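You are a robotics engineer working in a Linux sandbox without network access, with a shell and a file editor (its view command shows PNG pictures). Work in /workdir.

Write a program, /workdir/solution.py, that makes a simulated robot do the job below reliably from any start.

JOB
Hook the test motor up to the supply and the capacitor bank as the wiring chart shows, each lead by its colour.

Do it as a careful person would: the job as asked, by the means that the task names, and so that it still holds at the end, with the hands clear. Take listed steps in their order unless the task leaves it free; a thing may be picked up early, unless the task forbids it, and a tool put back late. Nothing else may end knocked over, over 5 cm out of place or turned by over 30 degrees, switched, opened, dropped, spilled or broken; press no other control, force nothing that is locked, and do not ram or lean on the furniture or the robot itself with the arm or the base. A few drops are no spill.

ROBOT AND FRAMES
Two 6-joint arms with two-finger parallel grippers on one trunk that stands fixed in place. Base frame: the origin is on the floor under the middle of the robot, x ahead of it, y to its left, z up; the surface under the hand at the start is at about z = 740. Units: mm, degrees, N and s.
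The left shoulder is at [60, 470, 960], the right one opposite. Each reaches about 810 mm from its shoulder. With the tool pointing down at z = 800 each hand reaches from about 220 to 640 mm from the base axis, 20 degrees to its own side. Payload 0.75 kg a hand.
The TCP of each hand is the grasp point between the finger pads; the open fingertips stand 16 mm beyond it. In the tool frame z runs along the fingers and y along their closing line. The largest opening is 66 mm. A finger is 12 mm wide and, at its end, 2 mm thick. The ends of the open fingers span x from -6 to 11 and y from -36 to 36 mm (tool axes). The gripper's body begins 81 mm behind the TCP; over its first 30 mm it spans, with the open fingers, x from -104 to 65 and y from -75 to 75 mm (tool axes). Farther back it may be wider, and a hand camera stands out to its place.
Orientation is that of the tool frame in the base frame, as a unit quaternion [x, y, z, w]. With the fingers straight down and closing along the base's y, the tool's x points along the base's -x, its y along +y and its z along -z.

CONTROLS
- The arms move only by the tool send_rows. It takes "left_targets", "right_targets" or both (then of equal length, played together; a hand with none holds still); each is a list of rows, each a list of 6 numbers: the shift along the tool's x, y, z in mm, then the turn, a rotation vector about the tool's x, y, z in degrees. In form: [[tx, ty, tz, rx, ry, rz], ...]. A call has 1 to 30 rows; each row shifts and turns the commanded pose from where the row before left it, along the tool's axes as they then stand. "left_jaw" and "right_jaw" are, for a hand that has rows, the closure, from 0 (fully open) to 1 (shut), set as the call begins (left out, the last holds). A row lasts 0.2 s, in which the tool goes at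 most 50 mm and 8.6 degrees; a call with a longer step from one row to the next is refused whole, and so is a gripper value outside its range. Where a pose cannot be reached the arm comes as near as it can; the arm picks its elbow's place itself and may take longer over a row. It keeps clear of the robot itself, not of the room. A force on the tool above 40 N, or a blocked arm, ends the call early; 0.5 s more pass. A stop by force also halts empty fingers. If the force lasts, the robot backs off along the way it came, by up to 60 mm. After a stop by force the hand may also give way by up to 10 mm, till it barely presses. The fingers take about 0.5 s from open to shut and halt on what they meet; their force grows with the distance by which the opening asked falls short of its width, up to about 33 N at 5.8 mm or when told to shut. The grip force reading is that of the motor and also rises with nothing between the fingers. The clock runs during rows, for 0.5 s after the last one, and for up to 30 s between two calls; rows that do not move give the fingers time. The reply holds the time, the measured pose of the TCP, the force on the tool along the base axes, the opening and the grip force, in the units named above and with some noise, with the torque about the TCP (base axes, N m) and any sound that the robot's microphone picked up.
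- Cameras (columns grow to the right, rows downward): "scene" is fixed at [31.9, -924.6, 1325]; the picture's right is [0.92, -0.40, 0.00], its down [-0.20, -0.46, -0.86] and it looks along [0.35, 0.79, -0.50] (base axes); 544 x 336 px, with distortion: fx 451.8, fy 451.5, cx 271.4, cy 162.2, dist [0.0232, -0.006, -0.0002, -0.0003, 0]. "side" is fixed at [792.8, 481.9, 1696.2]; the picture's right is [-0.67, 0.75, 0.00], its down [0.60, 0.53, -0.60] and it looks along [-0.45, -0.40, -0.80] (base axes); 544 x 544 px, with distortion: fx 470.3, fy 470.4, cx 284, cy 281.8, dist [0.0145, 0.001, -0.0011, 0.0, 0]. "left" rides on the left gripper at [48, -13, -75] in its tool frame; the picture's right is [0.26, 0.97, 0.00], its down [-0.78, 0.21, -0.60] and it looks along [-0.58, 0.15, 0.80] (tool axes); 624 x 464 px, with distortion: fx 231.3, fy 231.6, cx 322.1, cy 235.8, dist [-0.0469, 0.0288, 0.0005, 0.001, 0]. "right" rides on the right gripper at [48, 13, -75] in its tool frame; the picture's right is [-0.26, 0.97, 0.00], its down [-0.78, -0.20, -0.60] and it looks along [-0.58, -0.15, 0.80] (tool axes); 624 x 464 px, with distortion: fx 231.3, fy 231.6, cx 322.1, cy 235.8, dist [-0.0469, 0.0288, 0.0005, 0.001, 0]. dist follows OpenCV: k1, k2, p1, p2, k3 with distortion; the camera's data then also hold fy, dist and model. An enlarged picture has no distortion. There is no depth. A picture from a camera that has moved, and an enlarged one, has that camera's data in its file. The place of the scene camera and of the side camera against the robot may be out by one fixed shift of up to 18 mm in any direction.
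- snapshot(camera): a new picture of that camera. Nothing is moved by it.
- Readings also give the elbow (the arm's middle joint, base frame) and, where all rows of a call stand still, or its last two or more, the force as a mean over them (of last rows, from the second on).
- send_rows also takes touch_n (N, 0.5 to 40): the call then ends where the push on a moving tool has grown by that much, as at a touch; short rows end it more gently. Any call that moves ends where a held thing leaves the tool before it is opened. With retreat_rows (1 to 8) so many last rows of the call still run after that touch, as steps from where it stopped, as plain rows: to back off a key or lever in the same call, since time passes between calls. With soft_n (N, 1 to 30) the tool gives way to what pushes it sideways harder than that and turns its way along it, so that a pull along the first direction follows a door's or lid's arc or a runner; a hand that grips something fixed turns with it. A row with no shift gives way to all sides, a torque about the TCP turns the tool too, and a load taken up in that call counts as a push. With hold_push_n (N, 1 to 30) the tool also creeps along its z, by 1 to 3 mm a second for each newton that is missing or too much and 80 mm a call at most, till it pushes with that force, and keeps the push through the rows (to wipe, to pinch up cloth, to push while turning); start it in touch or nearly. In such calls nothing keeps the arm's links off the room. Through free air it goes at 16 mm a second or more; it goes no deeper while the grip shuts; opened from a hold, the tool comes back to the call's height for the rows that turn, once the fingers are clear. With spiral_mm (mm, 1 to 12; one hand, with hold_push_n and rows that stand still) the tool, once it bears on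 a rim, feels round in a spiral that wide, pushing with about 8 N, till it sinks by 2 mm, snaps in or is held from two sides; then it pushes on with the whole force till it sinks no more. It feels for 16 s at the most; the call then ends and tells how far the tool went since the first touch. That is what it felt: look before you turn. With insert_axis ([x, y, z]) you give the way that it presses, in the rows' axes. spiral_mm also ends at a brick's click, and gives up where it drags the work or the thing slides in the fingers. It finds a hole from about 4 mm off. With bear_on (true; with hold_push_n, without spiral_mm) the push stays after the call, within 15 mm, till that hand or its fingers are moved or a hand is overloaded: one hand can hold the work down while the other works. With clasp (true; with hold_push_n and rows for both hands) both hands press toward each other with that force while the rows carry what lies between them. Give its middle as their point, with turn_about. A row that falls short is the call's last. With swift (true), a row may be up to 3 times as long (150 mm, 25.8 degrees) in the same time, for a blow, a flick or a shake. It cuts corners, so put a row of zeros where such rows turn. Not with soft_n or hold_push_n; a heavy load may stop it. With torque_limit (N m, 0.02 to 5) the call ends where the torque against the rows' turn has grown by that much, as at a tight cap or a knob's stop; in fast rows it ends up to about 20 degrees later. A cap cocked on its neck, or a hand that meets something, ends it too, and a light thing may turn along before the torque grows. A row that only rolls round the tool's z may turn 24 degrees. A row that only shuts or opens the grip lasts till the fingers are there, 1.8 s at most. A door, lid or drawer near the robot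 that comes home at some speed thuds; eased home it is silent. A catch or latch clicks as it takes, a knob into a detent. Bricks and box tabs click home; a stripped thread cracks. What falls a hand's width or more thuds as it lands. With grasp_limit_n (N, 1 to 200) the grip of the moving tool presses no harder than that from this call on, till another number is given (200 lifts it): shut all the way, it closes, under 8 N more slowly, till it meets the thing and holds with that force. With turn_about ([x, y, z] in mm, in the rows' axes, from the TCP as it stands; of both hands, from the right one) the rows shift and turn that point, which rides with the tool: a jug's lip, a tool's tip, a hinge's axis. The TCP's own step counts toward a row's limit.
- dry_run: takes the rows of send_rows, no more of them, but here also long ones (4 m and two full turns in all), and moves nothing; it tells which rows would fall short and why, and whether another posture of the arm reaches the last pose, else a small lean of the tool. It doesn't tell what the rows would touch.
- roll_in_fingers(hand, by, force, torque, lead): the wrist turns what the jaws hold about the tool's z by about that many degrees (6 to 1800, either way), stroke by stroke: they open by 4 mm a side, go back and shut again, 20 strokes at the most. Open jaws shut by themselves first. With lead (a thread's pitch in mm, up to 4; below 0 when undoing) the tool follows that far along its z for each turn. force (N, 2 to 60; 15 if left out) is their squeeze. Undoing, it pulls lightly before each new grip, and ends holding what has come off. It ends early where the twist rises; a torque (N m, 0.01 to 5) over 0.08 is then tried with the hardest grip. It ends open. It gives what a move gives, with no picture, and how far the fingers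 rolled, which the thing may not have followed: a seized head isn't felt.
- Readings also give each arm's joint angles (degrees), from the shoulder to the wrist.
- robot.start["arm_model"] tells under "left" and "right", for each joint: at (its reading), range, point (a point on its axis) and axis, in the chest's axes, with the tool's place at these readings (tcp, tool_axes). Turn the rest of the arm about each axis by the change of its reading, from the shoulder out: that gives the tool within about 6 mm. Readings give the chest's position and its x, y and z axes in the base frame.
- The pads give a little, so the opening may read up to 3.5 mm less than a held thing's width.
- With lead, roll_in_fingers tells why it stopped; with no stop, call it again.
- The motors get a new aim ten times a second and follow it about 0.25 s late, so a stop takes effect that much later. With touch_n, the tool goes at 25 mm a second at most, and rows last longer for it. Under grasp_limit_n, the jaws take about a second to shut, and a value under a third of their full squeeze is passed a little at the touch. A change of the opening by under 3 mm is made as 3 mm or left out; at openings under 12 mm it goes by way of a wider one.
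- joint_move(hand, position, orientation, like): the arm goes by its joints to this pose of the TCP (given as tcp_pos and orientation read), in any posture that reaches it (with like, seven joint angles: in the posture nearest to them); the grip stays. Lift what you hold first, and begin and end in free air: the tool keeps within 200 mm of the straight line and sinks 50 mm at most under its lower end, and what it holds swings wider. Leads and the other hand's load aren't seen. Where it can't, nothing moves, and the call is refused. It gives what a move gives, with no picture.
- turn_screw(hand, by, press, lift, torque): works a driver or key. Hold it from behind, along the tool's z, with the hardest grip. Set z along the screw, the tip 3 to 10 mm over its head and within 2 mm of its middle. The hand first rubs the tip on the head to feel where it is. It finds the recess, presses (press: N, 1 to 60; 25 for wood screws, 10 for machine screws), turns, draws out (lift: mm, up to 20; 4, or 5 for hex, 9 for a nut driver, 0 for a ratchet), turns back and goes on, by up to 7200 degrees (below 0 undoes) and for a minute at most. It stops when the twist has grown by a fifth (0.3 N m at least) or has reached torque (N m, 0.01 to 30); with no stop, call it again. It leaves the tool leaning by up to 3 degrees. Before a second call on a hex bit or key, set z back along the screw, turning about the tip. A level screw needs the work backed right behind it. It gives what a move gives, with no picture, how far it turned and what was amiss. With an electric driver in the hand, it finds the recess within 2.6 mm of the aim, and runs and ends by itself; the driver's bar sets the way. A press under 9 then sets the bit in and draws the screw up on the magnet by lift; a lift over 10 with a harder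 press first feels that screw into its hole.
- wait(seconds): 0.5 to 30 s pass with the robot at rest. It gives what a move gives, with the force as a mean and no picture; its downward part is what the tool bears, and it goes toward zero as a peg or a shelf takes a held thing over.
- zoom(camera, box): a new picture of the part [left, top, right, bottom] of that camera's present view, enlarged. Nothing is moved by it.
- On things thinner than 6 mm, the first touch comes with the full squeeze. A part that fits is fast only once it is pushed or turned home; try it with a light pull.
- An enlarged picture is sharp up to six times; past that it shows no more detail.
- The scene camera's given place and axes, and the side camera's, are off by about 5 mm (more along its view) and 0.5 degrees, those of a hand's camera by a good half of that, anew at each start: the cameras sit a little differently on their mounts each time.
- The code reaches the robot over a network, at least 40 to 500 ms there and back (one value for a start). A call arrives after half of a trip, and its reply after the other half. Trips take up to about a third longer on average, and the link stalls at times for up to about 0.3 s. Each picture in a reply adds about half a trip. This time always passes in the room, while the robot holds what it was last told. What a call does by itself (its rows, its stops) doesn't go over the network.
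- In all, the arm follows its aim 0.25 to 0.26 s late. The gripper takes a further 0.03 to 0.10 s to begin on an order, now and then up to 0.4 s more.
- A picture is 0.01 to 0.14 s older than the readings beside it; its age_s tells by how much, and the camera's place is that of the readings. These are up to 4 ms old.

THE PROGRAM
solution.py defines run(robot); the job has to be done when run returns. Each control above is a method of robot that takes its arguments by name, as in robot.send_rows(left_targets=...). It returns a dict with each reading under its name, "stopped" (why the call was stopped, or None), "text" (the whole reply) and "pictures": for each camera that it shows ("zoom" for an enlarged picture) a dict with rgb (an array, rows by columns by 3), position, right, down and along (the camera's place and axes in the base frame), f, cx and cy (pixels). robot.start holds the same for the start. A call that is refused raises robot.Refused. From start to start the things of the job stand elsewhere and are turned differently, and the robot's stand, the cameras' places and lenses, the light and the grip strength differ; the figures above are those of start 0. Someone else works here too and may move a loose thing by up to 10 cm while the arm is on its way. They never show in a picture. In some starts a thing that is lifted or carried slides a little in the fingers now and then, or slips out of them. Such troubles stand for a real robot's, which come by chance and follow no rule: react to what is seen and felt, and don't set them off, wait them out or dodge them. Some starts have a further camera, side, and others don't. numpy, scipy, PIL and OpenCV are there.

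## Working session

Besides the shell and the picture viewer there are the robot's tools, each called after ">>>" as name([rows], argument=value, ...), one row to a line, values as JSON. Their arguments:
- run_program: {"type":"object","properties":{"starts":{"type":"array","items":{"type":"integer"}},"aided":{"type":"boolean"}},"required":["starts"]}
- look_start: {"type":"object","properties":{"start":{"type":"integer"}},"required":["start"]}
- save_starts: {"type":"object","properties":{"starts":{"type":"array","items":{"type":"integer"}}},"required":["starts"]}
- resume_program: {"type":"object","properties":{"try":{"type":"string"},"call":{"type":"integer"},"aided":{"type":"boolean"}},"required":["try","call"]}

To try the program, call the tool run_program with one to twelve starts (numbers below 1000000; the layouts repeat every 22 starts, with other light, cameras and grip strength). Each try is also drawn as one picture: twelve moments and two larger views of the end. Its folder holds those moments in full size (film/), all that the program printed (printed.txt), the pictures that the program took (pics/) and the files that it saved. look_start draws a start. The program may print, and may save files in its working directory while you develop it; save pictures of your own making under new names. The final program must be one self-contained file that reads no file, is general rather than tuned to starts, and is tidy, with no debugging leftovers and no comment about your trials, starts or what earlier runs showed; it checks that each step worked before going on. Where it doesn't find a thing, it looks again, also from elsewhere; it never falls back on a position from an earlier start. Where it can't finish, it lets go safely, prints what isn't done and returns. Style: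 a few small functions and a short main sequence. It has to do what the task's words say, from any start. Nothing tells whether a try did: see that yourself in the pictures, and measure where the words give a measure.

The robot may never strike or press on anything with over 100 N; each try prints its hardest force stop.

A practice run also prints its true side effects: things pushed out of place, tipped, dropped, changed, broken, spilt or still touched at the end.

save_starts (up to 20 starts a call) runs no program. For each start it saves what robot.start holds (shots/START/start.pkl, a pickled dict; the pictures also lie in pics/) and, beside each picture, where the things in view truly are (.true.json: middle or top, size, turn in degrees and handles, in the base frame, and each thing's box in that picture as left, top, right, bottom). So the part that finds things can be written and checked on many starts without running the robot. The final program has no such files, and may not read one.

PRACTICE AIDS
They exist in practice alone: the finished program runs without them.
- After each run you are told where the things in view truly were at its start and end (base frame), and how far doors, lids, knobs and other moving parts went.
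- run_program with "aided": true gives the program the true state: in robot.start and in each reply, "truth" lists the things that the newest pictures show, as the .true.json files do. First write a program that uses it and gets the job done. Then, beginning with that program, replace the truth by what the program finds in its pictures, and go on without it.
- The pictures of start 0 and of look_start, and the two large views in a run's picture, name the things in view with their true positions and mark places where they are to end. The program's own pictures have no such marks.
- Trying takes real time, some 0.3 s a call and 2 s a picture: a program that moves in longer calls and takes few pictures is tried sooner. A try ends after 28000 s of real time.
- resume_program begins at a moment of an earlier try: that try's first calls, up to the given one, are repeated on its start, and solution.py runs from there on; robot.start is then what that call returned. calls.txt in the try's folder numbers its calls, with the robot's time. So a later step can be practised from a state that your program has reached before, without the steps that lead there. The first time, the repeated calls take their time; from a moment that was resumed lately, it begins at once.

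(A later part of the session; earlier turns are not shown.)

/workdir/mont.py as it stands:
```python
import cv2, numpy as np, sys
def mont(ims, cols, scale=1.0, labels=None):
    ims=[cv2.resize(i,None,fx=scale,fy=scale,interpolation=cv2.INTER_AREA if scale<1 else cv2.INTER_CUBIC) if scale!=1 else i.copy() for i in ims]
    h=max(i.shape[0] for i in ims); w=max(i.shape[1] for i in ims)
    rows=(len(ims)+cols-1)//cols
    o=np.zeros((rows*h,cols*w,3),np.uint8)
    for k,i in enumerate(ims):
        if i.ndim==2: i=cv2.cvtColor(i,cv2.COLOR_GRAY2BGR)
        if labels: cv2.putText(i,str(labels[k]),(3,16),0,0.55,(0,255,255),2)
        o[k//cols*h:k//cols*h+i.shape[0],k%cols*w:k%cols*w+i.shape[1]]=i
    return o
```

```bash
cd /workdir; cat mock.py; cat brief.sh; cat ov.py; cat dev.py; ls runs | tail -40; ls exp
```

```text
"""kinematic stand-in: python3 mock.py [start]; runs solution.py in /tmp/mock"""
import pickle,runpy,os,sys,numpy as np
from scipy.spatial.transform import Rotation
st=sys.argv[1] if len(sys.argv)>1 else '0'
os.makedirs('/tmp/mock',exist_ok=True); os.chdir('/tmp/mock')
S=runpy.run_path('/workdir/solution.py')
class Rb:
    class Refused(Exception): pass
    def __init__(s):
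        s.start=pickle.load(open(f'/workdir/shots/{st}/start.pkl','rb')); s.arms={n:S['Arm'].__new__(S['Arm']) for n in('left','right')}; [S['_ainit'](a,s,n) for n,a in s.arms.items()]; s.r={k:v for k,v in s.start.items() if k!='pictures'}; s.n=0
    def rep(s):
        s.n+=1
        for n,a in s.arms.items():
            q=a.command+S['SAG']; T=a.chain(q); a.joints=q
            s.r.update({n+'_tcp_pos':T[:3,3].tolist(),n+'_orientation':Rotation.from_matrix(T[:3,:3]).as_quat().tolist(),n+'_joint angles':np.insert(q,2,0).tolist(),n+'_finger_gap':a.gap,n+'_mean force':[0,0,0]})
        return dict(s.r,stopped=None,text="")
    def send_rows(s,**k):
        for n,a in s.arms.items():
            if n+'_jaw' in k: a.gap=max(66*(1-k[n+'_jaw']),11.9)
            R=k.get(n+'_targets',[]); assert len(R)<=30
            for r in R:
                assert np.linalg.norm(r[:3])<=50 and np.linalg.norm(r[3:])<=8.6,r
                a.command=a.toward(a.chain(a.command)@S['twist'](r),a.command)
        return s.rep()
    def wait(s,seconds): return s.rep()
    def joint_move(s,hand,position,orientation,like):
        s.arms[hand].command=np.delete(like,2); return s.rep()
    def snapshot(s,camera):
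        p=dict(s.start['pictures'][camera])
        if camera in s.arms:
            c=s.arms[camera].pose@s.arms[camera].mount; p.update(position=c[:3,3],right=c[:3,0],down=c[:3,1],along=c[:3,2])
        return dict(pictures={camera:p})
    def zoom(s,camera,box): return dict(pictures={'zoom':s.snapshot(camera)['pictures'][camera]})
    def wait(s,seconds): return s.rep()
G=S['run'].__globals__; U2=pickle.load(open('/workdir/U2.pkl','rb')); PL=pickle.load(open('/workdir/plugs.pkl','rb'))[int(st)%22]
def gb(b):
    b.panel=G['shift'](*U2[int(st)%22][:2],788)
    for a in b.arms.values(): a.tint=np.zeros(3); a.swing(G['home'](a))
G['get_bearings']=gb
G['spot_lying']=lambda v,c,m,r,f:[(1.4,p) for k,p in PL if k==c and np.abs(p[:2,3]-m[:2]).max()<r]
G['measure_lying']=lambda v,c,s,g,*a:g
_pick,_lay=G['pick'],G['lay_down']
def pick(b,c,plan):
    r=_pick(b,c,plan); i=min(range(len(PL)),key=lambda i:np.linalg.norm((PL[i][1]-plan.plug)[:3,3])); pick.c=PL.pop(i)[0]; return r
def lay(pl,plan):
    lg=G['let_go']; G['let_go']=lambda a:(PL.append((pick.c,a.pose@G['inv'](G['hand_on_plug'](*G['squared'](plan.grip))))),lg(a)); r=_lay(pl,plan); G['let_go']=lg; return r
G['pick'],G['lay_down']=pick,lay
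G['overview']=lambda t:None
G['fit_shape']=lambda v,parts,g,*a,**k:(g,np.ones(len(parts)))
_b=G['Arm'].bear
def bear(s,f,*a): r=_b(s,f*0.02,*a); s.heard='snap'; return r
G['Arm'].bear=bear
r=Rb(); S['run'](r); print('mock done',r.n)
#!/bin/bash
grep -v "^  over\|^  enter\|^  press\|^  unload\|^  aim\|^  down\|^  sight\|^    lying\|^  \.\.\|^  carry\|^  held\|^  hover [0-9]* \[" /workdir/runs/${1/_/_start}/log.txt | sed 's/array//g; s/  */ /g; s/\[ /[/g; s/\. /  /g; s/\.,/,/g; s/\.\]/]/g; s/CHECKPOINT/CP/; s/(the readings.*//; s/the force on the tool passed its limit/force/' | cut -c1-150
import cv2,glob,sys
from mont import mont
ims=[]; w=420; cols=3
for a in sys.argv[1:]:
    if a.startswith('w='): w=int(a[2:]); continue
    if a.startswith('cols='): cols=int(a[5:]); continue
    if '_' in a: r=a.replace('_','_start'); continue
    fs=sorted(glob.glob(f'runs/{r}/over/*'))
    f=fs[-1] if a=='end' else min(fs,key=lambda f:abs(int(f.split('/')[-1][:4])-int(a)))
    ims.append((f,r))
out=[]
for f,r in ims:
    im=cv2.resize(cv2.imread(f),(w,int(w*.8)),interpolation=cv2.INTER_AREA); cv2.putText(im,r[9:]+':'+f.split('/')[-1][:-4],(3,14),0,.5,(0,255,255),1); out.append(im)
cv2.imwrite('v/a.png',mont(out,cols))
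import glob,pickle,json,time,sys
exec(''.join(open(f).read() for f in sorted(glob.glob('/workdir/src/[a-y]_*.py'))))
from mont import mont
log=print
np.set_printoptions(precision=2,suppress=True,linewidth=200)
def draw(view,parts,pose,im=None,col=(255,0,255)):
    im=view.picture['rgb'][...,::-1].copy() if im is None else im
    for part in parts:
        h=cv2.convexHull((view.project(place(pose,part))*16).clip(-1e6,1e6).astype(np.int32)); cv2.polylines(im,[h],True,col,1,cv2.LINE_AA,4)
    return im
def crop(view,im,point,mm=40,out=260):
    u=view.project(np.array(point)); s=out/(2*mm*view.pixels_per_mm(np.array(point)))
    return cv2.warpAffine(im,np.array([[s,0,out/2-s*u[0]],[0,s,out/2-s*u[1]]]),(out,out))
def loadv(run,n):
    d=pickle.load(open(f'/workdir/runs/{run}/views/{n:03d}.pkl','rb')); d['pic']['rgb']=d['pic']['rgb'] if d['pic']['rgb'].ndim==3 else cv2.imdecode(d['pic']['rgb'],1); v=View(d['pic'],d['camera'],d['hand'],d['gap'],d['tint']); v.d=d; return v
def rpics(run,pat='*'): return [cv2.imread(f) for f in sorted(glob.glob(f'/workdir/runs/{run}/pics/{pat}.png')) if '/000_' not in f]
003_start0
004_start0
004_start1
004_start2
005_start0
005_start11
005_start16
005_start19
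005_start20
005_start4
005_start5
005_start7
006_start0
007_start0
008_start0
009_start0
010_start0
011_start0
012_start0
012_start20
012_start4
012_start5
013_start0
013_start20
013_start4
013_start5
014_start2
014_start20
014_start4
014_start5
015_start0
015_start2
015_start20
015_start5
016_start22
016_start27
016_start30
016_start35
017_start22
base.py
e1.py
e2.py
e3.py
e4.py
e5.py
e6.py
e7.py
hook.py
```

View /workdir/start0/pics/000_side.png

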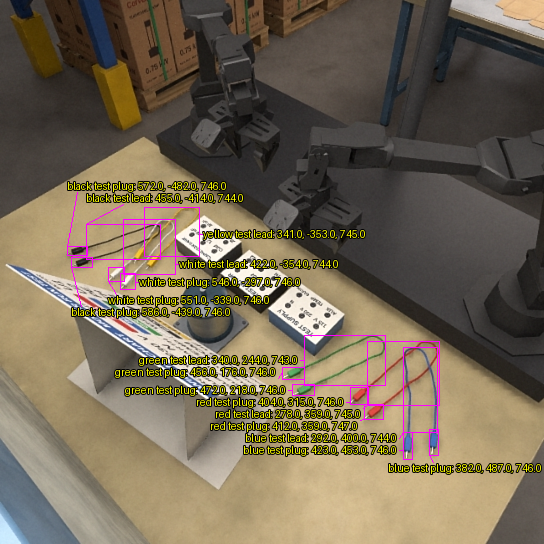

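```bash
cd /workdir; python3 ov.py 016_22 end 016_30 end 016_27 end 016_35 end w=620 cols=2; ./brief.sh 016_22 | head -90; python3 - <<'E'
import pickle,numpy as np
np.set_printoptions(precision=0,suppress=True,linewidth=200)
U2=pickle.load(open('U2.pkl','rb')); print(U2)
E
```

```text
[346.7 -46.5 789.4 0  0  0.1] [-0.1 0  -0  -1.3 3.2 -0.7 2  -0.8 0.2 -0.2 0  0  ] [-0.9 -0.4 -0.5 3.4 2  -1.8 0.3 -1.5 -1.2 -0.3 0.1 0  ]
CP red ['230 V', 'U1'] call 49 clock 103.7 view 19
 plugs [(([52, 413, -43]), -13, 1), (([43, 368, -43]), -8, 1), (([44, 368, -43]), -8, 1), (([52, 413, -43]), -13, 1), (([43, 368, -43]), -8, 1)]
 plan 230 V -7.55 left (35, 0, 12, 0) [28.2 23.1 144.6 45.1 -30.2 146.2] True
 seated 230 V
CP red ['U1'] call 94 clock 170.4 view 31
 plugs [(([140, 331, -46]), 10, 0)]
 plan U1 -1.48 left (35, 0, 0, 0) [34.3 33.6 116.2 99.2 -26.8 120.3] True
 seated U1
CP blue ['N', 'U2'] call 141 clock 234.7 view 47
 plugs [(([70, 414, -39]), 89, -3), (([26, 409, -36]), 90, -1)]
 plan N -3.57 left (28, 0, 0, 0) [34.1 30.9 114.5 152.7 -57.8 145.2] True
 seated N
CP blue ['U2'] call 212 clock 343.1 view 77
 plugs [(([64, 404, -36]), 89, -9), (([65, 403, -32]), 88, -1)]
 plan U2 -5.53 left (28, 0, 0, 0) [31.8 34.5 106.2 152.7 -61  140.5] True
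 seated U2
CP white ['TEMP', 'TH'] call 312 clock 493.0 view 91
 plugs [(([194, -289, -37]), 10, 0), (([189, -249, -38]), 16, 1)]
 plan TH -19.71 right (35, 0, -12, 0) [27.6 35.1 111.6 88.6 -17.8 91.6] True
 seated TH
CP white ['TEMP'] call 382 clock 595.3 view 119
 plugs [(([187, -259, -39]), -33, -1), (([184, -260, -29]), -29, -15)]
 plan TEMP -64.37 right (35, 0, 15, 180) [30.4 36.6 109.2 98.3 -26.9 -40.1] False
 lay [150  -220  -41.5] -59.9 [40.6 47.8 84.2 136.8 -64.1 -55.3] -29.61
 !! stopped send_rows stopped in row 4 (right hand): force at 40 N 
 setback stopped in row 4 (right hand): force at 40 N 
 lay [150  -220  -41.5] -59.9 [40.6 47.8 84.2 136.8 -64.1 -55.3] -28.48
 !! stopped send_rows stopped in row 5 (right hand): force at 40 N 
 setback in recovery stopped in row 5 (right hand): force at 40 N 
CP white ['TEMP'] call 426 clock 659.7 view 134
 plugs [(([165, -222, -33]), -46, -18), (([165, -223, -27]), -49, 10)]
 plan TEMP -23.88 right (35, 0, 12, 0) [31.3 36.6 98  150.5 -37  104  ] True
 lay [80  -275  -41.5] -119.9 [31.7 49.7 80  160.2 -84.8 159.3] -27.45
CP white ['TEMP'] call 544 clock 833.7 view 157
 plugs [(([94, -259, -44]), -90, -1), (([93, -259, -31]), -90, 1)]
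 plan TEMP -12.57 right (35, 0, -12, 0) [35.6 51.4 77.4 154.3 -84.8 131.6] True
 seated TEMP
CP black ['COM', 'Z1'] call 596 clock 907.9 view 170
 plugs [(([137, -130, -39]), -66, -2), (([123, -154, -38]), -66, -17), (([135, -130, -30]), -65, -4)]
 plan COM -18.45 right (35, 8, 0, 0) [42.4 44.1 84  -25.9 53.7 -65.1] True
 setback the fingers are 17.0 mm apart
 lay [80  -330  -41.5] -89.9 [31.5 39.8 101.7 -37  61.4 -35.8] -5.24
CP black ['COM', 'Z1'] call 670 clock 991.8 view 211
 plugs [(([83, -286, -43]), -86, -1), (([83, -283, -38]), -87, -10), (([158, -110, -36]), -57, -3)]
 plan COM -14.57 right (28, 0, 0, 0) [34.3 39.2 99.8 148.3 -61.7 139.5] True
 hover 224 None
 setback the plug is not where it was
CP black ['COM', 'Z1'] call 699 clock 1030.7 view 225
 plugs [(([83, -284, -42]), -86, -1), (([83, -283, -34]), -87, 17)]
 plan COM -16.28 right (28, 0, -12, 0) [32.2 43.9 89.7 156  -74  126.6] True
 hover 237 None
 setback the plug is not where it was
CP green ['EARTH', 'PE'] call 724 clock 1056.2 view 238
 plugs [(([112, 272, -42]), -20, 0), (([99, 229, -44]), -20, 0)]
 plan EARTH -19.71 left (28, 8, 0, 0) [36.9 31.4 115.2 124.9 -16.9 78.5] True
 setback the plug does not show between the fingers
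 lay [150  440  -41.5] 30.1 [20.3 31.1 115.8 124  -28.6 102  ] -16.31
CP green ['EARTH', 'PE'] call 828 clock 1218.9 view 257
 plugs [(([107, 409, -40]), -32, -1)]
 plan EARTH -12.89 left (35, 0, 0, 0) [8.3 25.8 133.4 131.5 14.7 28.9] True
 lay [150  275  -41.5] -59.9 [19.8 36  108.9 74.5 19.5 74.1] -12.73
CP green ['EARTH', 'PE'] call 948 clock 1387.2 view 280
 plugs [(([111, 196, -43]), -33, 0)]
 plan EARTH -27.8 left (28, 0, -12, 0) [34.9 35.5 106.9 49.9 10  139.9] True
 seated EARTH
CP green ['PE'] call 994 clock 1449.2 view 294
 plugs [(([150, 278, -37]), -47, -1)]
 plan PE -22.07 left (28, 0, 0, 0) [24.3 33.7 108.2 43.2 12.6 119.6] True
 lay [-60  440  -41.5] 90.1 [38.5 23.2 134.2 -29.9 42.1 -24.3] -19.78
CP green ['PE'] call 1100 clock 1599.0 view 314
 plugs [(([-78, 422, -45]), -173, 2)]
 plan PE -20.25 left (35, 0, 0, 0) [13.6 31  122.2 14.5 57.5 11.1] True
 lay [10  440  -41.5] 90.1 [34.3 32  118.4 -33.4 53.2 -28.6] -20.2
CP green ['PE'] call 1219 clock 1737.0 view 335
 plugs [(([5, 432, -43]), 149, -4)]
 plan PE -24.07 left (35, 0, 0, 0) [20.6 39.2 102  -5  70.2 -6.2] True
 lay [-60  440  -41.5] 90.1 [41.7 27.1 130.9 -31.6 48.8 -20.1] -19.5
CP green ['PE'] call 1335 clock 1872.5 view 352
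 plugs [(([-63, 434, -41]), 142, -1)]
 plan PE -24.45 left (35, 0, 0, 0) [26.6 31.9 118.3 -6  61.1 -5.6] True
 seated PE
CP yellow ['20 uF', 'Z2'] call 1396 clock 1955.6 view 367
 plugs [(([115, -110, -40]), -47, -9), (([114, -109, -39]), -46, -9), (([101, -103, -16]), -46, -12)]
 plan 20 uF -44.79 right (-20, 0, 15, 0) [29.8 42.7 89.4 30.5 42.7 -128.9] False
 lay [80  -275  -41.5] -119.9 [15.8 26.9 122.4 36.8 20.1 -79.7] -17.19
CP yellow ['20 uF', 'Z2'] call 1462 clock 2048.4 view 400
 plugs [(([82, -261, -40]), -95, 1), (([82, -261, -39]), -95, 0), (([80, -260, -32]), -96, 7)]
 plan 20 uF -14.45 right (35, 0, -12, 0) [35.1 49.3 79  -22.6 82.9 -44.3] True
 setback the fingers are 16.5 mm apart
{0: array([337., -36., 788.]), 1: array([383., -61., 790.]), 2: array([393.,  60., 790.]), 3: array([ 392., -106.,  786.]), 4: array([513., -58., 785.]), 5: array([439., -32., 788.]), 6: array([455.,  99., 782.]), 7: array([441.,  -2., 783.]), 8: array([446., 102., 784.]), 9: array([354.,  67., 784.]), 10: array([403.,  17., 787.]), 11: array([414.,  49., 785.]), 12: array([462.,  74., 793.]), 13: array([497.,  41., 783.]), 14: array([515.,  -0., 785.]), 15: array([457.,  22., 798.]), 16: array([389., -59., 785.]), 17: array([504.,  47., 785.]), 18: array([395., -60., 785.]), 19: array([442., -34., 783.]), 20: array([433., -10., 786.]), 21: array([391.,  64., 781.])}
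```

View /workdir/v/a.png

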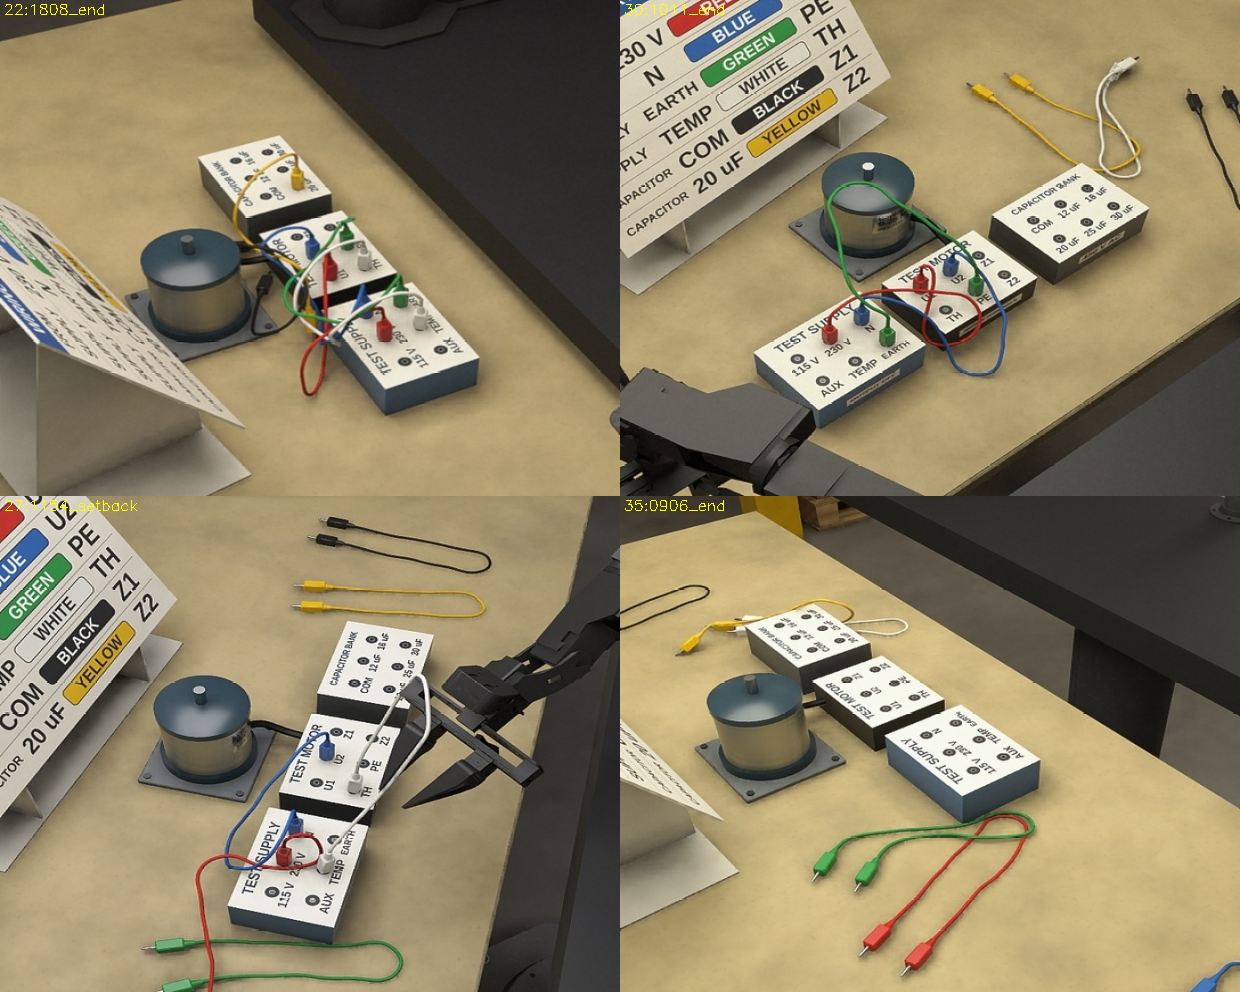

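```bash
cd /workdir; for s in 22 30 27; do echo == $s; grep "^  over\|^  enter\|^  unload\|^  aim\|^ seated\|^  carry" runs/016_start$s/log.txt | awk '/carry/{if(l)print l; l="C"} /aim/{l=l" a"} /over/{l=l" o"$2} /unload/{l=l" U"} /seated/{l=l" SEATED "$2} END{print l}'; done; grep -A32 "^  carry" runs/016_start22/log.txt | sed -n 1,75p | cut -c1-130
```

```text
== 22
C a a o0 U SEATED 230
C a a o0 U SEATED U1
C a a o0 U SEATED N
C a a o0 o1.8 o-1.8 o3.6 o-3.6 a a o0 o1.8 o-1.8 U SEATED U2
C a a o0 U SEATED TH
C a a o0 o1.8 o-1.8 o3.6 o-3.6 a a o0 o1.8 o-1.8 o3.6 o-3.6
C a a o0 o1.8 U SEATED TEMP
C a a o0 o1.8 o-1.8 o3.6 U
C a a o0 o1.8 o-1.8 o3.6 o-3.6 a a o0 o1.8 o-1.8 o3.6 o-3.6
C a a o0 U SEATED EARTH
C a a o0 o1.8 U a a o0 o1.8 o-1.8 o3.6 o-3.6
C a a o0 o1.8 o-1.8 o3.6 o-3.6 a a o0 o1.8 o-1.8 o3.6 o-3.6
C a a o0 o1.8 o-1.8 o3.6 o-3.6 a a o0 o1.8 o-1.8 o3.6 o-3.6
C a a o0 o1.8 o-1.8 U SEATED PE
C a a o0 U SEATED 20
== 30
C a a o0 U SEATED 230
C a a o0 U SEATED U1
C a a o0 U SEATED N
C a a o0 o1.8 o-1.8 o3.6 o-3.6 a a o0 o1.8 o-1.8 U
C a a o0 o1.8 o-1.8 U SEATED U2
C a a o0 U SEATED EARTH
C a a o0 o1.8 o-1.8 o3.6 o-3.6 U a a o0 o1.8 o-1.8 U SEATED PE
== 27
C a a o0 o1.8 o-1.8 o3.6 o-3.6 a a o0 o1.8 o-1.8 o3.6 o-3.6
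C a a o0 o1.8 o-1.8 o3.6 o-3.6 a a o0 U SEATED 230
C a a o0 o1.8 o-1.8 o3.6 o-3.6 a a o0 o1.8 o-1.8 o3.6 o-3.6
C a a o0 o1.8 o-1.8 o3.6 o-3.6 a a o0 o1.8 o-1.8 o3.6 o-3.6
C a a o0 U SEATED N
C a a o0 U SEATED U2
C a a o0 U SEATED TH
C a a o0 o1.8 o-1.8 o3.6 o-3.6 a a o0 o1.8 o-1.8 o3.6 o-3.6
C a a o0 o1.8 o-1.8 o3.6 o-3.6 a a o0 U SEATED TEMP
  carry [ 28.1  13.7 148.5  43.8 -30.7 147.8] [ 72.3  30.3 117.6  96.3 -53.9 -38.8] 0
  held 27 [-0.1 -0.  -0.1  0.9 -2.6 -0.5] [0.8 0.2 0.9] 11.9
  aim 28 [-1.5  0.3 -0.7] [ 0.4 -0.1  0.3] 5 1.0
  held 29 [ 0.3 -0.1 -0.1  0.5  0.3 -0.9] [0.8 0.4 0.9] 11.9
  aim 30 [-1.6  0.2 -0.7] [ 0.5 -0.1  0.4] 7 1.0
  over 0 [ 0.2 -0.3 -2.5 -0.1  0.   0.2] [ 0.7 -0.5 -3.3]
  enter 0.5 [ 0.2 -1.  -1.2  0.4 -0.1 -0.1] [-0.3  1.2  2.5]
  enter 4 [-0.9  0.5  2.2  0.1 -0.1 -0.2] [0.1 2.  4.8]
  enter 6.5 [-1.   0.3  6.2 -0.2 -0.1 -0. ] [0.3 2.2 5.6]
  press 10 [-0.6  0.6  8.   0.  -0.2 -0. ] [ 0.1 -2.   8.3] 
  press 17 [-0.2  0.3 11.3 -0.3  0.1  0.2] [ 1.  -1.1 15.9] 
  .. heard: snap
  press 23 [ 0.1  0.6 13.9 -0.5  0.4  0.3] [ 3.2 -1.1 17.6] heard: snap
  unload [-0.5  0.5 13.3 -0.5 -0.2 -0. ] [ 1.4 -0.8 -1.1]
 seated 230 V
CHECKPOINT red ['U1'] call 94 clock 170.4 view 31
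    lying red [32, 36] [486.  284.8 743.8] 9.65 tilt 0.32 score 1.39 [0.9 0.7 0.8] 1.0 0.0
    lying red [32, 36] [479.5 292.3 767.3] 4.96 tilt -12.76 score 0.96 [0.4 0.3 0.4] 0.73 0.0
 plugs [(array([140., 331., -46.]), 10, 0)]
 plan U1 -1.48 left (35, 0, 0, 0) [ 34.3  33.6 116.2  99.2 -26.8 120.3] True
    lying red [40] [486.1 286.8 745.1] 9.56 tilt -0.68 score 1.4 [1.  0.6 0.8] 1.0 0.0
  hover 40 [ 1.3 -1.9  0.4 -0.1 -0.7  0.1]
    lying red [41] [486.1 286.6 746. ] 9.42 tilt -0.91 score 1.4 [1.  0.6 0.8] 1.0 0.0
  hover 41 [ 2.2 -1.8  0.3 -0.2 -0.9 -1.1]
  down [-0.9 -0.1  0.9  0.2  0.1 -0.2] -1.24 [-6.8  2.8  7.8]
  held 42 [ 1.1  0.3 -2.  -0.2 -0.5 -1.3] [0.6 0.7 0.8] 11.9
  carry [ 33.8  26.3 119.3  98.5 -26.9 120.7] [ 76.4  46.3  84.7 112.1 -60.4 -59. ] 0
  held 43 [ 0.1  0.  -0.2  0.  -3.7 -0.2] [0.8 0.4 0.9] 11.9
  aim 44 [-0.4  0.5 -0.6] [ 0.5 -0.   0.4] 6 1.0
  held 45 [ 0.3 -0.  -0.1  0.3  0.5 -0.3] [0.8 0.6 0.9] 11.9
  aim 46 [-0.3  0.5 -0.5] [ 0.5 -0.1  0.4] 8 1.0
  over 0 [-0.8 -1.6 -4.6  0.1 -0.1  0.1] [-0.8  5.3  1.4]
  enter 0.5 [ 0.1  0.  -0.9  0.1 -0.1 -0. ] [ 0.6 -0.6  2. ]
  enter 4 [-1.  -0.   2.4 -0.2 -0.3  0.1] [-2.1  7.   5. ]
  enter 6.5 [-1.1 -0.1  4.1 -0.1 -0.3 -0. ] [-0.5  3.   6.5]
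  press 10 [-1.  -0.   7.8  0.2 -0.1 -0.2] [ 0.6 -2.9  7.8] 
  .. heard: snap
  press 17 [-0.5  0.1 13.3  0.1 -0.1  0. ] [ 3.2 -4.8 13.1] heard: snap
  unload [-0.8  0.2 13.  -0.1 -0.1 -0.1] [ 0.9 -0.9 -1.6]
 seated U1
CHECKPOINT blue ['N', 'U2'] call 141 clock 234.7 view 47
    lying blue [65, 68] [415.9 367.2 750.3] 89.34 tilt -2.67 score 1.4 [0.7 0.9 0.4] 1.0 0.0
    lying blue [65, 68] [372.2 362.1 752.9] 89.6 tilt -0.93 score 1.39 [0.7 0.7 0.5] 0.99 0.0
 plugs [(array([ 70., 414., -39.]), 89, -3), (array([ 26., 409., -36.]), 90, -1)]
 plan N -3.57 left (28, 0, 0, 0) [ 34.1  30.9 114.5 152.7 -57.8 145.2] True
    lying blue [70] [366.4 364.5 747.3] 88.88 tilt 2.0 score 1.4 [1.  0.9 0.9] 1.0 0.0
  hover 70 [-5.6 -5.9  2.3 -0.7  2.  -1.1]
    lying blue [71] [366.8 364.3 746.1] 88.81 tilt -0.77 score 1.39 [1.  1.  0.9] 1.0 0.0
  hover 71 [-6.8 -5.4  2.1 -0.8 -0.8 -1.6]
  down [-0.3  1.4  0.8 -0.3 -0.2  0. ] -0.8 [-4.2  2.2  7.8]
  held 72 [ 0.3  0.4 -0.8 -0.4 -0.2 -1.2] [1.  0.6 0.8] 11.9
  carry [ 34.2  21.7 120.1 151.1 -55.6 146.4] [ 75.7  37.9 107.3  96.3 -61.6 -39. ] 0
  held 73 [ 0.1 -0.  -0.2  0.8 -4.2 -0.7] [0.9 0.3 1. ] 11.9
  aim 74 [-1.1  0.5 -0.5] [ 0.4 -0.1  0.3] 4 1.0
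  held 75 [ 0.3 -0.1  0.   0.6  1.  -0.3] [0.9 0.3 0.9] 11.9
  aim 76 [-1.1  0.4 -0.6] [ 0.5 -0.   0.5] 5 1.0
  over 0 [ 0.1  0.3 -3.7  0.1  0.2  0.1] [-0.8  4.   2.3]
  enter 0.5 [-1.   0.5  0.9 -0.2 -0.1 -0.2] [-1.   4.4  2.7]
  enter 4 [-1.2  0.1  2.1  0.2 -0.3 -0.2] [ 0.8 -0.4  4.1]
  enter 6.5 [-1.4  0.2  4.1  0.  -0.2 -0.1] [0.1 1.8 7.1]
  press 10 [-1.4  0.3  7.3  0.2  0.  -0. ] [ 1.8 -1.9  6.3] 
  press 17 [-1.1  0.4  9.6  0.1  0.   0.1] [ 2.1 -2.3 15.5] 
  .. heard: snap
  press 23 [-0.6  0.4 13.9 -0.2  0.2  0.2] [ 2.4 -3.6 18.3] heard: snap
  unload [-1.   0.4 13.4 -0.  -0.3 -0.2] [ 0.6 -2.8  0.1]
 seated N
CHECKPOINT blue ['U2'] call 212 clock 343.1 view 77
    lying blue [78, 79] [410.5 357.2 753.8] 88.64 tilt -9.06 score 1.39 [0.6 0.5 0.6] 1.0 0.0
    lying blue [78, 79] [410.7 357.  757.2] 88.38 tilt -0.81 score 1.19 [0.4 0.2 0.5] 1.0 0.0
    lying blue [78, 79] [409.6 357.6 779.2] 87.42 tilt 12.66 score 1.06 [0.3 0.3 0.3] 0.81 0.02
 plugs [(array([ 64., 404., -36.]), 89, -9), (array([ 65., 403., -32.]), 88, -1)]
 plan U2 -5.53 left (28, 0, 0, 0) [ 31.8  34.5 106.2 152.7 -61.  140.5] True
    lying blue [80] [410.3 357.4 750. ] 88.77 tilt -2.23 score 1.4 [0.9 0.7 0.9] 1.0 0.0
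  hover 80 [-3.8 -0.2  0.1  0.2 -2.2 -0.8]
    lying blue [81] [410.7 357.2 749.1] 88.43 tilt -7.46 score 1.39 [0.9 0.7 0.9] 1.0 0.0
```

```bash
cd /workdir; awk '/^  carry/{n++} n==11||n==12' runs/016_start22/log.txt | grep "carry\|held\|aim\|over\|enter\|press\|unload" | grep -v hover | cut -c1-110 | head -60; echo; awk '/^  carry/{n++} n==1' runs/016_start27/log.txt | grep "carry\|held\|aim\|over\|enter\|press\|unload" | grep -v hover | cut -c1-110 | head -28
```

```text
  carry [ 24.5  28.4 111.   47.9  11.8 114.3] [ 83.1  54.2  72.8 -68.8  63.9 120.7] 0
  held 306 [ 2.   0.1  0.1 -0.6  3.5  0.6] [0.7 0.5 0.9] 11.9
  aim 307 [ 0.3 -0.2 -0.2] [ 0.5 -0.2  0.4] 5 1.0
  held 308 [ 0.6  0.2 -0.  -0.9  0.1  1.7] [0.6 0.8 0.8] 11.9
  aim 309 [ 0.6 -0.7 -0.1] [ 0.4 -0.1  0.2] 5 1.0
  over 0 [ 0.4 -0.4 -2.6 -0.1 -0.4  0.2] [-0.6  7.3  2.3]
  enter 0.5 [ 0.4 -0.4 -1.   0.  -0.2  0.2] [-1.   7.3  2.6]
  enter 4 [ 0.4 -1.3 -0.4 -0.3 -0.2 -0. ] [-3.7 11.7  8.1]
  enter 6.5 [-0.1 -1.8 -0.2 -0.1 -0.7  0.4] [-5.4  3.6 14.7]
  over 1.8 [ 2.   2.9 -0.6 -0.5  0.4 -0.5] [ 0.1  2.4 -0.7]
  enter 0.5 [ 1.4  0.8  1.1 -0.5 -0.1  0.1] [-0.3  5.6  3.6]
  enter 4 [ 1.1 -0.1  2.6 -0.4 -0.  -0. ] [-1.1  9.2  6. ]
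  enter 6.5 [ 1.  -0.2  4.1 -0.2 -0.2 -0.1] [-2.   4.4  8.1]
  press 10 [ 1.3  0.2  7.6  0.6 -0.3 -0. ] [ 1.6 -2.3  7.1] 
  press 17 [ 1.4  0.3  7.8  0.7 -0.3 -0. ] [ 0.9 -5.2  8.2] 
  press 23 [ 1.4  0.2  8.1  0.6 -0.2  0. ] [ 2.4 -4.6  8.6] 
  press 27 [ 1.6  0.2  8.2  0.6 -0.2  0.1] [ 2.5 -4.4  9.6] 
  press 30 [ 1.6  0.3  8.2  0.6 -0.2  0.1] [ 2.  -3.8 10.5] 
  press 32 [ 1.6  0.3  8.3  0.6 -0.2  0.1] [ 0.9 -4.3  9.9] 
  press 34 [ 1.6  0.3  8.3  0.6 -0.2  0.1] [ 1.3 -4.4  9.1] 
  press 35 [ 1.6  0.3  8.4  0.6 -0.2  0.1] [ 1.6 -3.7  9.5] 
  press 36 [ 1.6  0.3  8.4  0.6 -0.2  0.1] [ 0.9 -4.   9.6] 
  press 36.5 [ 1.6  0.3  8.4  0.6 -0.2  0.1] [ 1.4 -4.  10. ] 
  press 37 [ 1.6  0.3  8.5  0.5 -0.2  0.1] [ 1.2 -4.5 10.4] 
  unload [ 1.2  0.8  8.3 -0.   0.7 -0.4] [ 0.3 -1.2  0.7]
  held 310 [ 0.6  0.   0.1 -0.9  3.4 -0. ] [0.7 0.8 0.7] 11.9
  aim 311 [ 0.3 -0.3 -0.3] [ 0.4 -0.1  0.4] 4 1.0
  held 312 [ 0.2  0.  -0.  -0.7  0.8  0.5] [0.7 0.8 0.8] 11.9
  aim 313 [ 0.7 -0.7 -0.2] [ 0.4 -0.1  0.3] 5 1.0
  over 0 [ 0.3  0.  -0.7  0.1 -0.2  0. ] [ 0.6 -9.  -3.1]
  enter 0.5 [ 0.4  0.3 -0.6 -0.3 -0.1  0.3] [-1.6  4.2  2.4]
  enter 4 [ 0.4 -0.2 -0.5 -0.2 -0.   0.3] [-2.2  8.2  5.7]
  enter 6.5 [-0.9 -2.7 -0.3  0.2 -0.3  0.4] [-3.6 10.4 11.6]
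  over 1.8 [ 2.9  1.5  1.1 -0.5  0.2  0.1] [ 1.5 -9.3 -2.8]
  enter 0.5 [ 2.4  1.6  1.1 -0.4  0.2  0. ] [-0.8  5.   1.9]
  enter 4 [ 1.9  0.6  1.  -0.4 -0.  -0.2] [-3.1 10.7  6. ]
  enter 6.5 [ 1.6  0.1  1.  -0.3 -0.5  0. ] [-5.4  6.9 11.9]
  over -1.8 [-9.1  0.  -3.5  1.6  0.2 -1.1] [-0.4  2.9 -1.2]
  enter 0.5 [-3.6 -0.9 -0.4  0.3 -0.3  0. ] [0.3 1.1 3. ]
  enter 4 [-3.6 -0.9 -0.3  0.2 -0.4  0.1] [0.3 0.1 5.3]
  enter 6.5 [-3.4 -1.1  0.  -0.5 -0.5  0. ] [-2.2 10.5 12.1]
  over 3.6 [ 0.4  2.5 -0.4  0.6  0.3 -0.3] [ 3.5 -7.9  3. ]
  enter 0.5 [ 0.6  2.5 -0.4  0.6  0.3 -0.3] [ 4.  -6.7  2. ]
  enter 4 [ 0.7  2.6 -0.4  0.6  0.3 -0.3] [ 3.5 -7.4  2.3]
  enter 6.5 [ 0.7  2.6 -0.3  0.6  0.4 -0.3] [ 3.2 -5.6  2.4]
  over -3.6 [-3.1 -0.1 -2.8 -0.1  0.2 -0.1] [-1.   7.5  2.5]
  enter 0.5 [-3.3 -0.  -0.5 -0.  -0.1  0.1] [-0.4 -1.   2.3]
  enter 4 [-4.3 -1.4 -0.5  0.1 -0.5  0.3] [-1.9  8.5  7.4]
  enter 6.5 [-4.6 -2.1 -0.1  0.2 -0.6  0.2] [-2.4  8.2 11. ]
  held 326 [ 0.6  0.4 -0.5  1.1  1.2 -1.4] [0.6 1.  0.8] 11.9
  carry [ 14.4  18.5 127.6  14.8  57.5  10.4] [ 82.3  52.4  72.5 -63.5  62.  116.2] 0
  held 327 [ 0.5 -0.1 -0.2 -0.5 -2.9 -0.9] [0.7 0.7 0.8] 11.9
  aim 328 [ 0.4 -0.4 -0. ] [ 0.4 -0.1  0.3] 7 1.0
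  held 329 [ 1.  -0.1 -0.3 -0.1  0.6 -0.7] [0.7 0.7 0.8] 11.9
  aim 330 [ 0.6 -0.4 -0.2] [ 0.4 -0.1  0.3] 7 1.0
  over 0 [ 0.1  0.6 -2.7 -0.1 -0.1 -0.1] [ 0.8 -5.4 -2.1]
  enter 0.5 [ 0.1 -1.1 -2.7  0.4 -0.   0.1] [-0.6  3.2  2.1]
  enter 4 [-0.3 -0.9 -0.  -0.3 -0.4  0.1] [-2.9  9.5  8.3]
  enter 6.5 [-0.9 -1.6  0.3 -0.5 -0.8  0.6] [-4.8  5.  14.1]
  over 1.8 [ 3.   3.1 -1.  -1.1 -0.1  0.2] [ 2.8 -8.9 -2. ]

  carry [ 22.1  41.2  89.1  12.1  13.8 163. ] [ 59.4  37.3 103.6 -92.8  45.3 132.4] 0
  held 25 [ 0.1  0.  -0.   0.5 -0.1 -0.9] [0.7 0.4 0.9] 12.0
  aim 26 [-0.2 -0.3  0.3] [-0.1 -0.  -0.1] 5 1.0
  held 27 [-0.1  0.   0.   0.1 -0.  -0.4] [0.7 0.4 0.8] 12.0
  aim 28 [-0.1 -0.4  0.2] [-0.1 -0.  -0.1] 7 1.0
  over 0 [ 0.6 -0.2 -0.7 -0.7  0.2  0.5] [ 2.3 -4.  -3.3]
  enter 0.5 [-0.4 -1.3 -2.2  0.3 -0.2  0.1] [ 1.  -1.8  0.8]
  enter 4 [-0.8 -1.5 -0.   0.3 -0.5  0.1] [-0.1  0.2  5.4]
  enter 6.5 [-1.1 -1.7  0.1 -0.  -0.5  0.4] [-7.4  7.7 13.3]
  over 1.8 [ 4.9 -1.4 -0.9  0.1  0.3  0.1] [ 1.7 -2.3 -3.5]
  enter 0.5 [ 3.7 -1.5 -0.3  0.2  0.1  0.2] [-2.4  3.1  2.5]
  enter 4 [ 2.7 -2.1  0.  -0.2 -0.4  0.4] [-5.   5.3  7.9]
  enter 6.5 [ 1.5 -2.6 -0.3 -0.1 -0.6  0.5] [-8.1  6.7 14.2]
  over -1.8 [-2.9  4.5 -0.3 -0.5  0.4 -0.6] [-1.1  1.9 -1. ]
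  enter 0.5 [-4.2  3.7 -0.4 -0.5 -0.2 -0.5] [-4.3  6.7  8.3]
  enter 4 [-5.3  1.7 -0.1 -0.2 -0.6 -0.1] [-4.1  6.8 10.6]
  enter 6.5 [-6.6  0.4  0.1  0.1 -0.8 -0.2] [-5.8  9.8 16.4]
  over 3.6 [12.1 -3.9  0.  -0.3  0.7  0.7] [-0.8  2.1 -0.9]
  enter 0.5 [ 6.  -2.1  0.  -0.  -0.1  0.5] [-5.   5.   7.3]
  enter 4 [ 4.7 -2.9  0.3 -0.2 -0.3  0.5] [-9.4  8.  12.2]
  enter 6.5 [ 3.4 -3.2  0.5  0.  -0.8  0.5] [-9.5  6.6 18.7]
  over -3.6 [-4.1  2.8 -1.1 -0.1  0.1 -0.5] [ 1.2 -1.2  0.4]
  enter 0.5 [-4.4  2.3  0.2 -1.1 -0.4  0.2] [-5.3  6.7  9.9]
  enter 4 [-5.5  1.   0.5 -0.6 -0.4  0. ] [-7.7  9.7 14. ]
  enter 6.5 [-7.  -0.9  0.3  0.1 -0.7  0.2] [-6.   5.5 19.3]
  held 29 [ 0.1  0.1 -0.4 -1.4  2.9 -0. ] [0.8 0.4 0.8] 11.7
  aim 30 [-0.2 -0.4 -0.1] [-0.1 -0.  -0.1] 5 1.0
  held 31 [ 0.   0.  -0.3 -0.8  0.4  0.1] [0.8 0.3 0.9] 11.7
```

```bash
cd /workdir; cat exp/e7.py; cat t19.py; grep -h "unload" runs/01[56]*/log.txt | cut -c1-70 | head -40; grep -rn "spiral" exp/*.py | cut -c1-220; ls runs/017_start22; tail -3 runs/017_start22/calls.txt
```

```text
def platform_gap(pose,gap=12):
    p=place(pose,hand_points(gap)); d=np.maximum(p[:,0]-172,p[:,2]-832); return d.min(),hand_points(gap)[d.argmin()]
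def fine(arm,pose,point):
    q=arm.joints.copy(); free=[0,3,4,5]; W=np.array([1,1,1,.3,.3,.3])
    for _ in range(2):
        J=arm.jacobian(q+arm.errors[:6],point)[:,free]*W[:,None]; m=untwist(inv(arm.forward(q)@point)@pose)*W
        q[free]+=np.linalg.solve(J.T@J+.01*np.eye(4),J.T@m)
    way=q-arm.joints; c=arm.command+way+np.where(way*(arm.command+SAG-arm.joints)<0,np.sign(way)*2*SLACK,0)*(np.abs(way)>.03); c[1:3]=(arm.joints-SAG)[1:3]
    j=arm.joints; arm.drive([c],speed=30); log('  fine',(untwist(inv(pose)@arm.pose@point)).round(1).tolist(),'want',way.round(2).tolist(),'got',(arm.joints-j).round(2).tolist(),'lag',(arm.joints-arm.command).round(2).tolist())
def run(robot):
    bench=Bench({n:Arm(robot,n) for n in('left','right')}); bench.panel=shift(347,-46,788); R=bench.arms['left'].robot
    for a in bench.arms.values(): a.swing(home(a))
    for name,socket in (('left','PE'),('right','Z2')):
        arm=bench.arms[name]; arm.grip(12)
        for lean in (35,20):
            held=inv(hand_on_plug(lean)); tip=held@shift(0,0,28); goal=shift(30,0,60)@seated(bench,socket,0)
            q=arm.postures(goal@inv(held))[lean==20]; travel(bench,arm,q); arm.settle(goal,held)
            for dz,yaw in ((60,0),(105,0),(105,40*arm.side)):
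                P=[arm.chain(arm.command)]+[shift(40-4*k,0,-dz)@goal@turn('z',yaw)@inv(held) for k in range(29)]
                r=R.r.dry_run(**{name+'_targets':[untwist(inv(a)@b).tolist() for a,b in zip(P,P[1:])]})
                log(name,lean,dz,yaw,r['text'][:420]); log('   model',[round(platform_gap(p)[0]) for p in P[1:]],platform_gap(P[-1])[1])
            base=arm.pose@tip
            for d in ((0,0,0),(2,0,0),(2,0,0),(0,2,0),(0,0,3),(0,0,6),(0,0,0),(-2,0,0),(-2,0,3),(-2,-2,3),(0,0,0)):
                fine(arm,base@shift(d),tip)
        travel(bench,arm,home(arm))
from dev import *
class R: pass
def bench_for(l):
    r=R(); r.start=pickle.load(open(f'shots/{l}/start.pkl','rb')); b=Bench({n:Arm(r,n) for n in('left','right')}); b.panel=shift(*U2[l][:2],788); return b
U2=pickle.load(open('U2.pkl','rb')); PL=pickle.load(open('plugs.pkl','rb'))
if __name__=='__main__':
    print(U2[0],PL[0])
  unload [-0.9  0.1 13.9  0.2  0.  -0.4] [-0.2 -0.3 -0.2]
  unload [-2.1  0.2 14.1 -0.  -0.2  0.2] [-0.4 -0.   0.2]
  unload [-0.7 -0.3 13.8  0.4 -0.3 -0.4] [ 1.  -2.5 -0.8]
  unload [-1.5  0.2 14.2 -0.7 -0.2  0.7] [-1.1  9.3 -2.5]
  unload [ 0.1  0.7 14.   0.1 -0.2 -0.1] [-1.5  1.   0.1]
  unload [-2.  -0.5 13.7  0.4 -0.3  0. ] [ 0.3 -0.9 -0.6]
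  unload [-0.6  0.6 14.4  0.2  0.3  0. ] [-0.1 -1.6 -0.6]
  unload [-1.3  0.9 14.   0.  -0.   0. ] [-0.2  0.2  0.3]
  unload [-0.7  0.9 12.1 -0.2 -0.   0.3] [0.3 0.  0.2]
  unload [-0.5  0.8 13.4  0.1 -0.1 -0.4] [ 2.1 -1.1 -1.1]
  unload [-1.3 -0.  13.6  0.1 -0.  -0.1] [ 1.8 -0.3 -2.8]
  unload [-0.3  0.3 12.9  0.2 -0.  -0.4] [-2.3 -1.5 -0. ]
  unload [-0.3  0.2 14.7 -0.5  0.   0.4] [ 0.1  3.7 -0. ]
  unload [-0.8  0.3 13.9  0.4 -0.2 -0.6] [-2.3 -0.5 -0.7]
  unload [-1.2  0.4 13.9  0.3 -0.3  0.1] [-1.2  1.8  0.5]
  unload [ 1.5 -0.1 16.5  0.4  0.1 -0.2] [ 0.7 -1.5 -0.1]
  unload [ 2.7  4.7 12.2 -0.   0.2 -0.3] [-1.   2.   0.6]
  unload [ 0.1  4.6 12.6  0.5 -0.6 -0.5] [ 2.4 -5.6 -1.2]
  unload [-0.5  0.5 13.3 -0.5 -0.2 -0. ] [ 1.4 -0.8 -1.1]
  unload [-0.8  0.2 13.  -0.1 -0.1 -0.1] [ 0.9 -0.9 -1.6]
  unload [-1.   0.4 13.4 -0.  -0.3 -0.2] [ 0.6 -2.8  0.1]
  unload [-1.   0.5 14.  -0.6 -0.3  0.4] [ 1.3 -2.  -0.6]
  unload [ 0.4  0.5 13.1  0.2 -0.2 -0.3] [ 1.5  1.2 -1.7]
  unload [ 0.4 -0.  13.   0.3 -0.1 -0.2] [ 0.2  0.9 -0.1]
  unload [11.1  3.  17.9 -0.3  0.1 -0.3] [-0.8  4.9  2.3]
  unload [-0.4  1.1 13.4 -0.7  0.5  0. ] [-0.9 -3.9  1.4]
  unload [ 1.2  0.8  8.3 -0.   0.7 -0.4] [ 0.3 -1.2  0.7]
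  unload [-1.8  0.6 13.7 -0.6 -0.6  0.3] [ 0.3 -4.6  1.2]
  unload [-1.6 -0.9 12.9  0.5 -0.2 -0.2] [-0.5  1.   0.9]
  unload [-0.6  0.9 13.7 -0.4  0.1  0.1] [-0.8  0.   0.8]
  unload [-0.8  0.7 13.6  0.2  0.  -0.1] [ 0.3  1.1 -0.2]
  unload [-1.   0.8 13.6 -0.2 -0.1  0.1] [ 0.7  2.2 -1.3]
  unload [ 0.6 -0.1 12.7  0.4  0.   0. ] [-0.1  0.8 -0.6]
  unload [-0.2  0.3 12.9  0.1 -0.5 -0.1] [-1.3  0.6  1.5]
  unload [-0.3  0.5 14.1 -0.3 -0.5 -0.2] [-3.1 -1.3  1.3]
  unload [-0.1  0.2 13.4 -0.2 -0.4  0. ] [ 1.3  0.6 -0.8]
  unload [-0.3  1.  13.8  0.1 -0.4 -0.3] [-0.5  0.2  0.4]
  unload [-2.3  1.4  8.6 -0.7 -0.3  0.1] [-1.9  0.8  0.7]
  unload [-1.8  1.2 14.9  0.4 -0.3 -0.2] [-0.2 -1.8 -0.1]
  unload [-0.7  0.9 13.1  0.3 -0.4 -0.5] [ 0.1 -1.  -0.9]
calls.txt
film
film.png
log.txt
pics
printed.txt
solution.py
83 124.4 s send_rows
84 125.8 s joint_move
85 129.5 s send_rows
```

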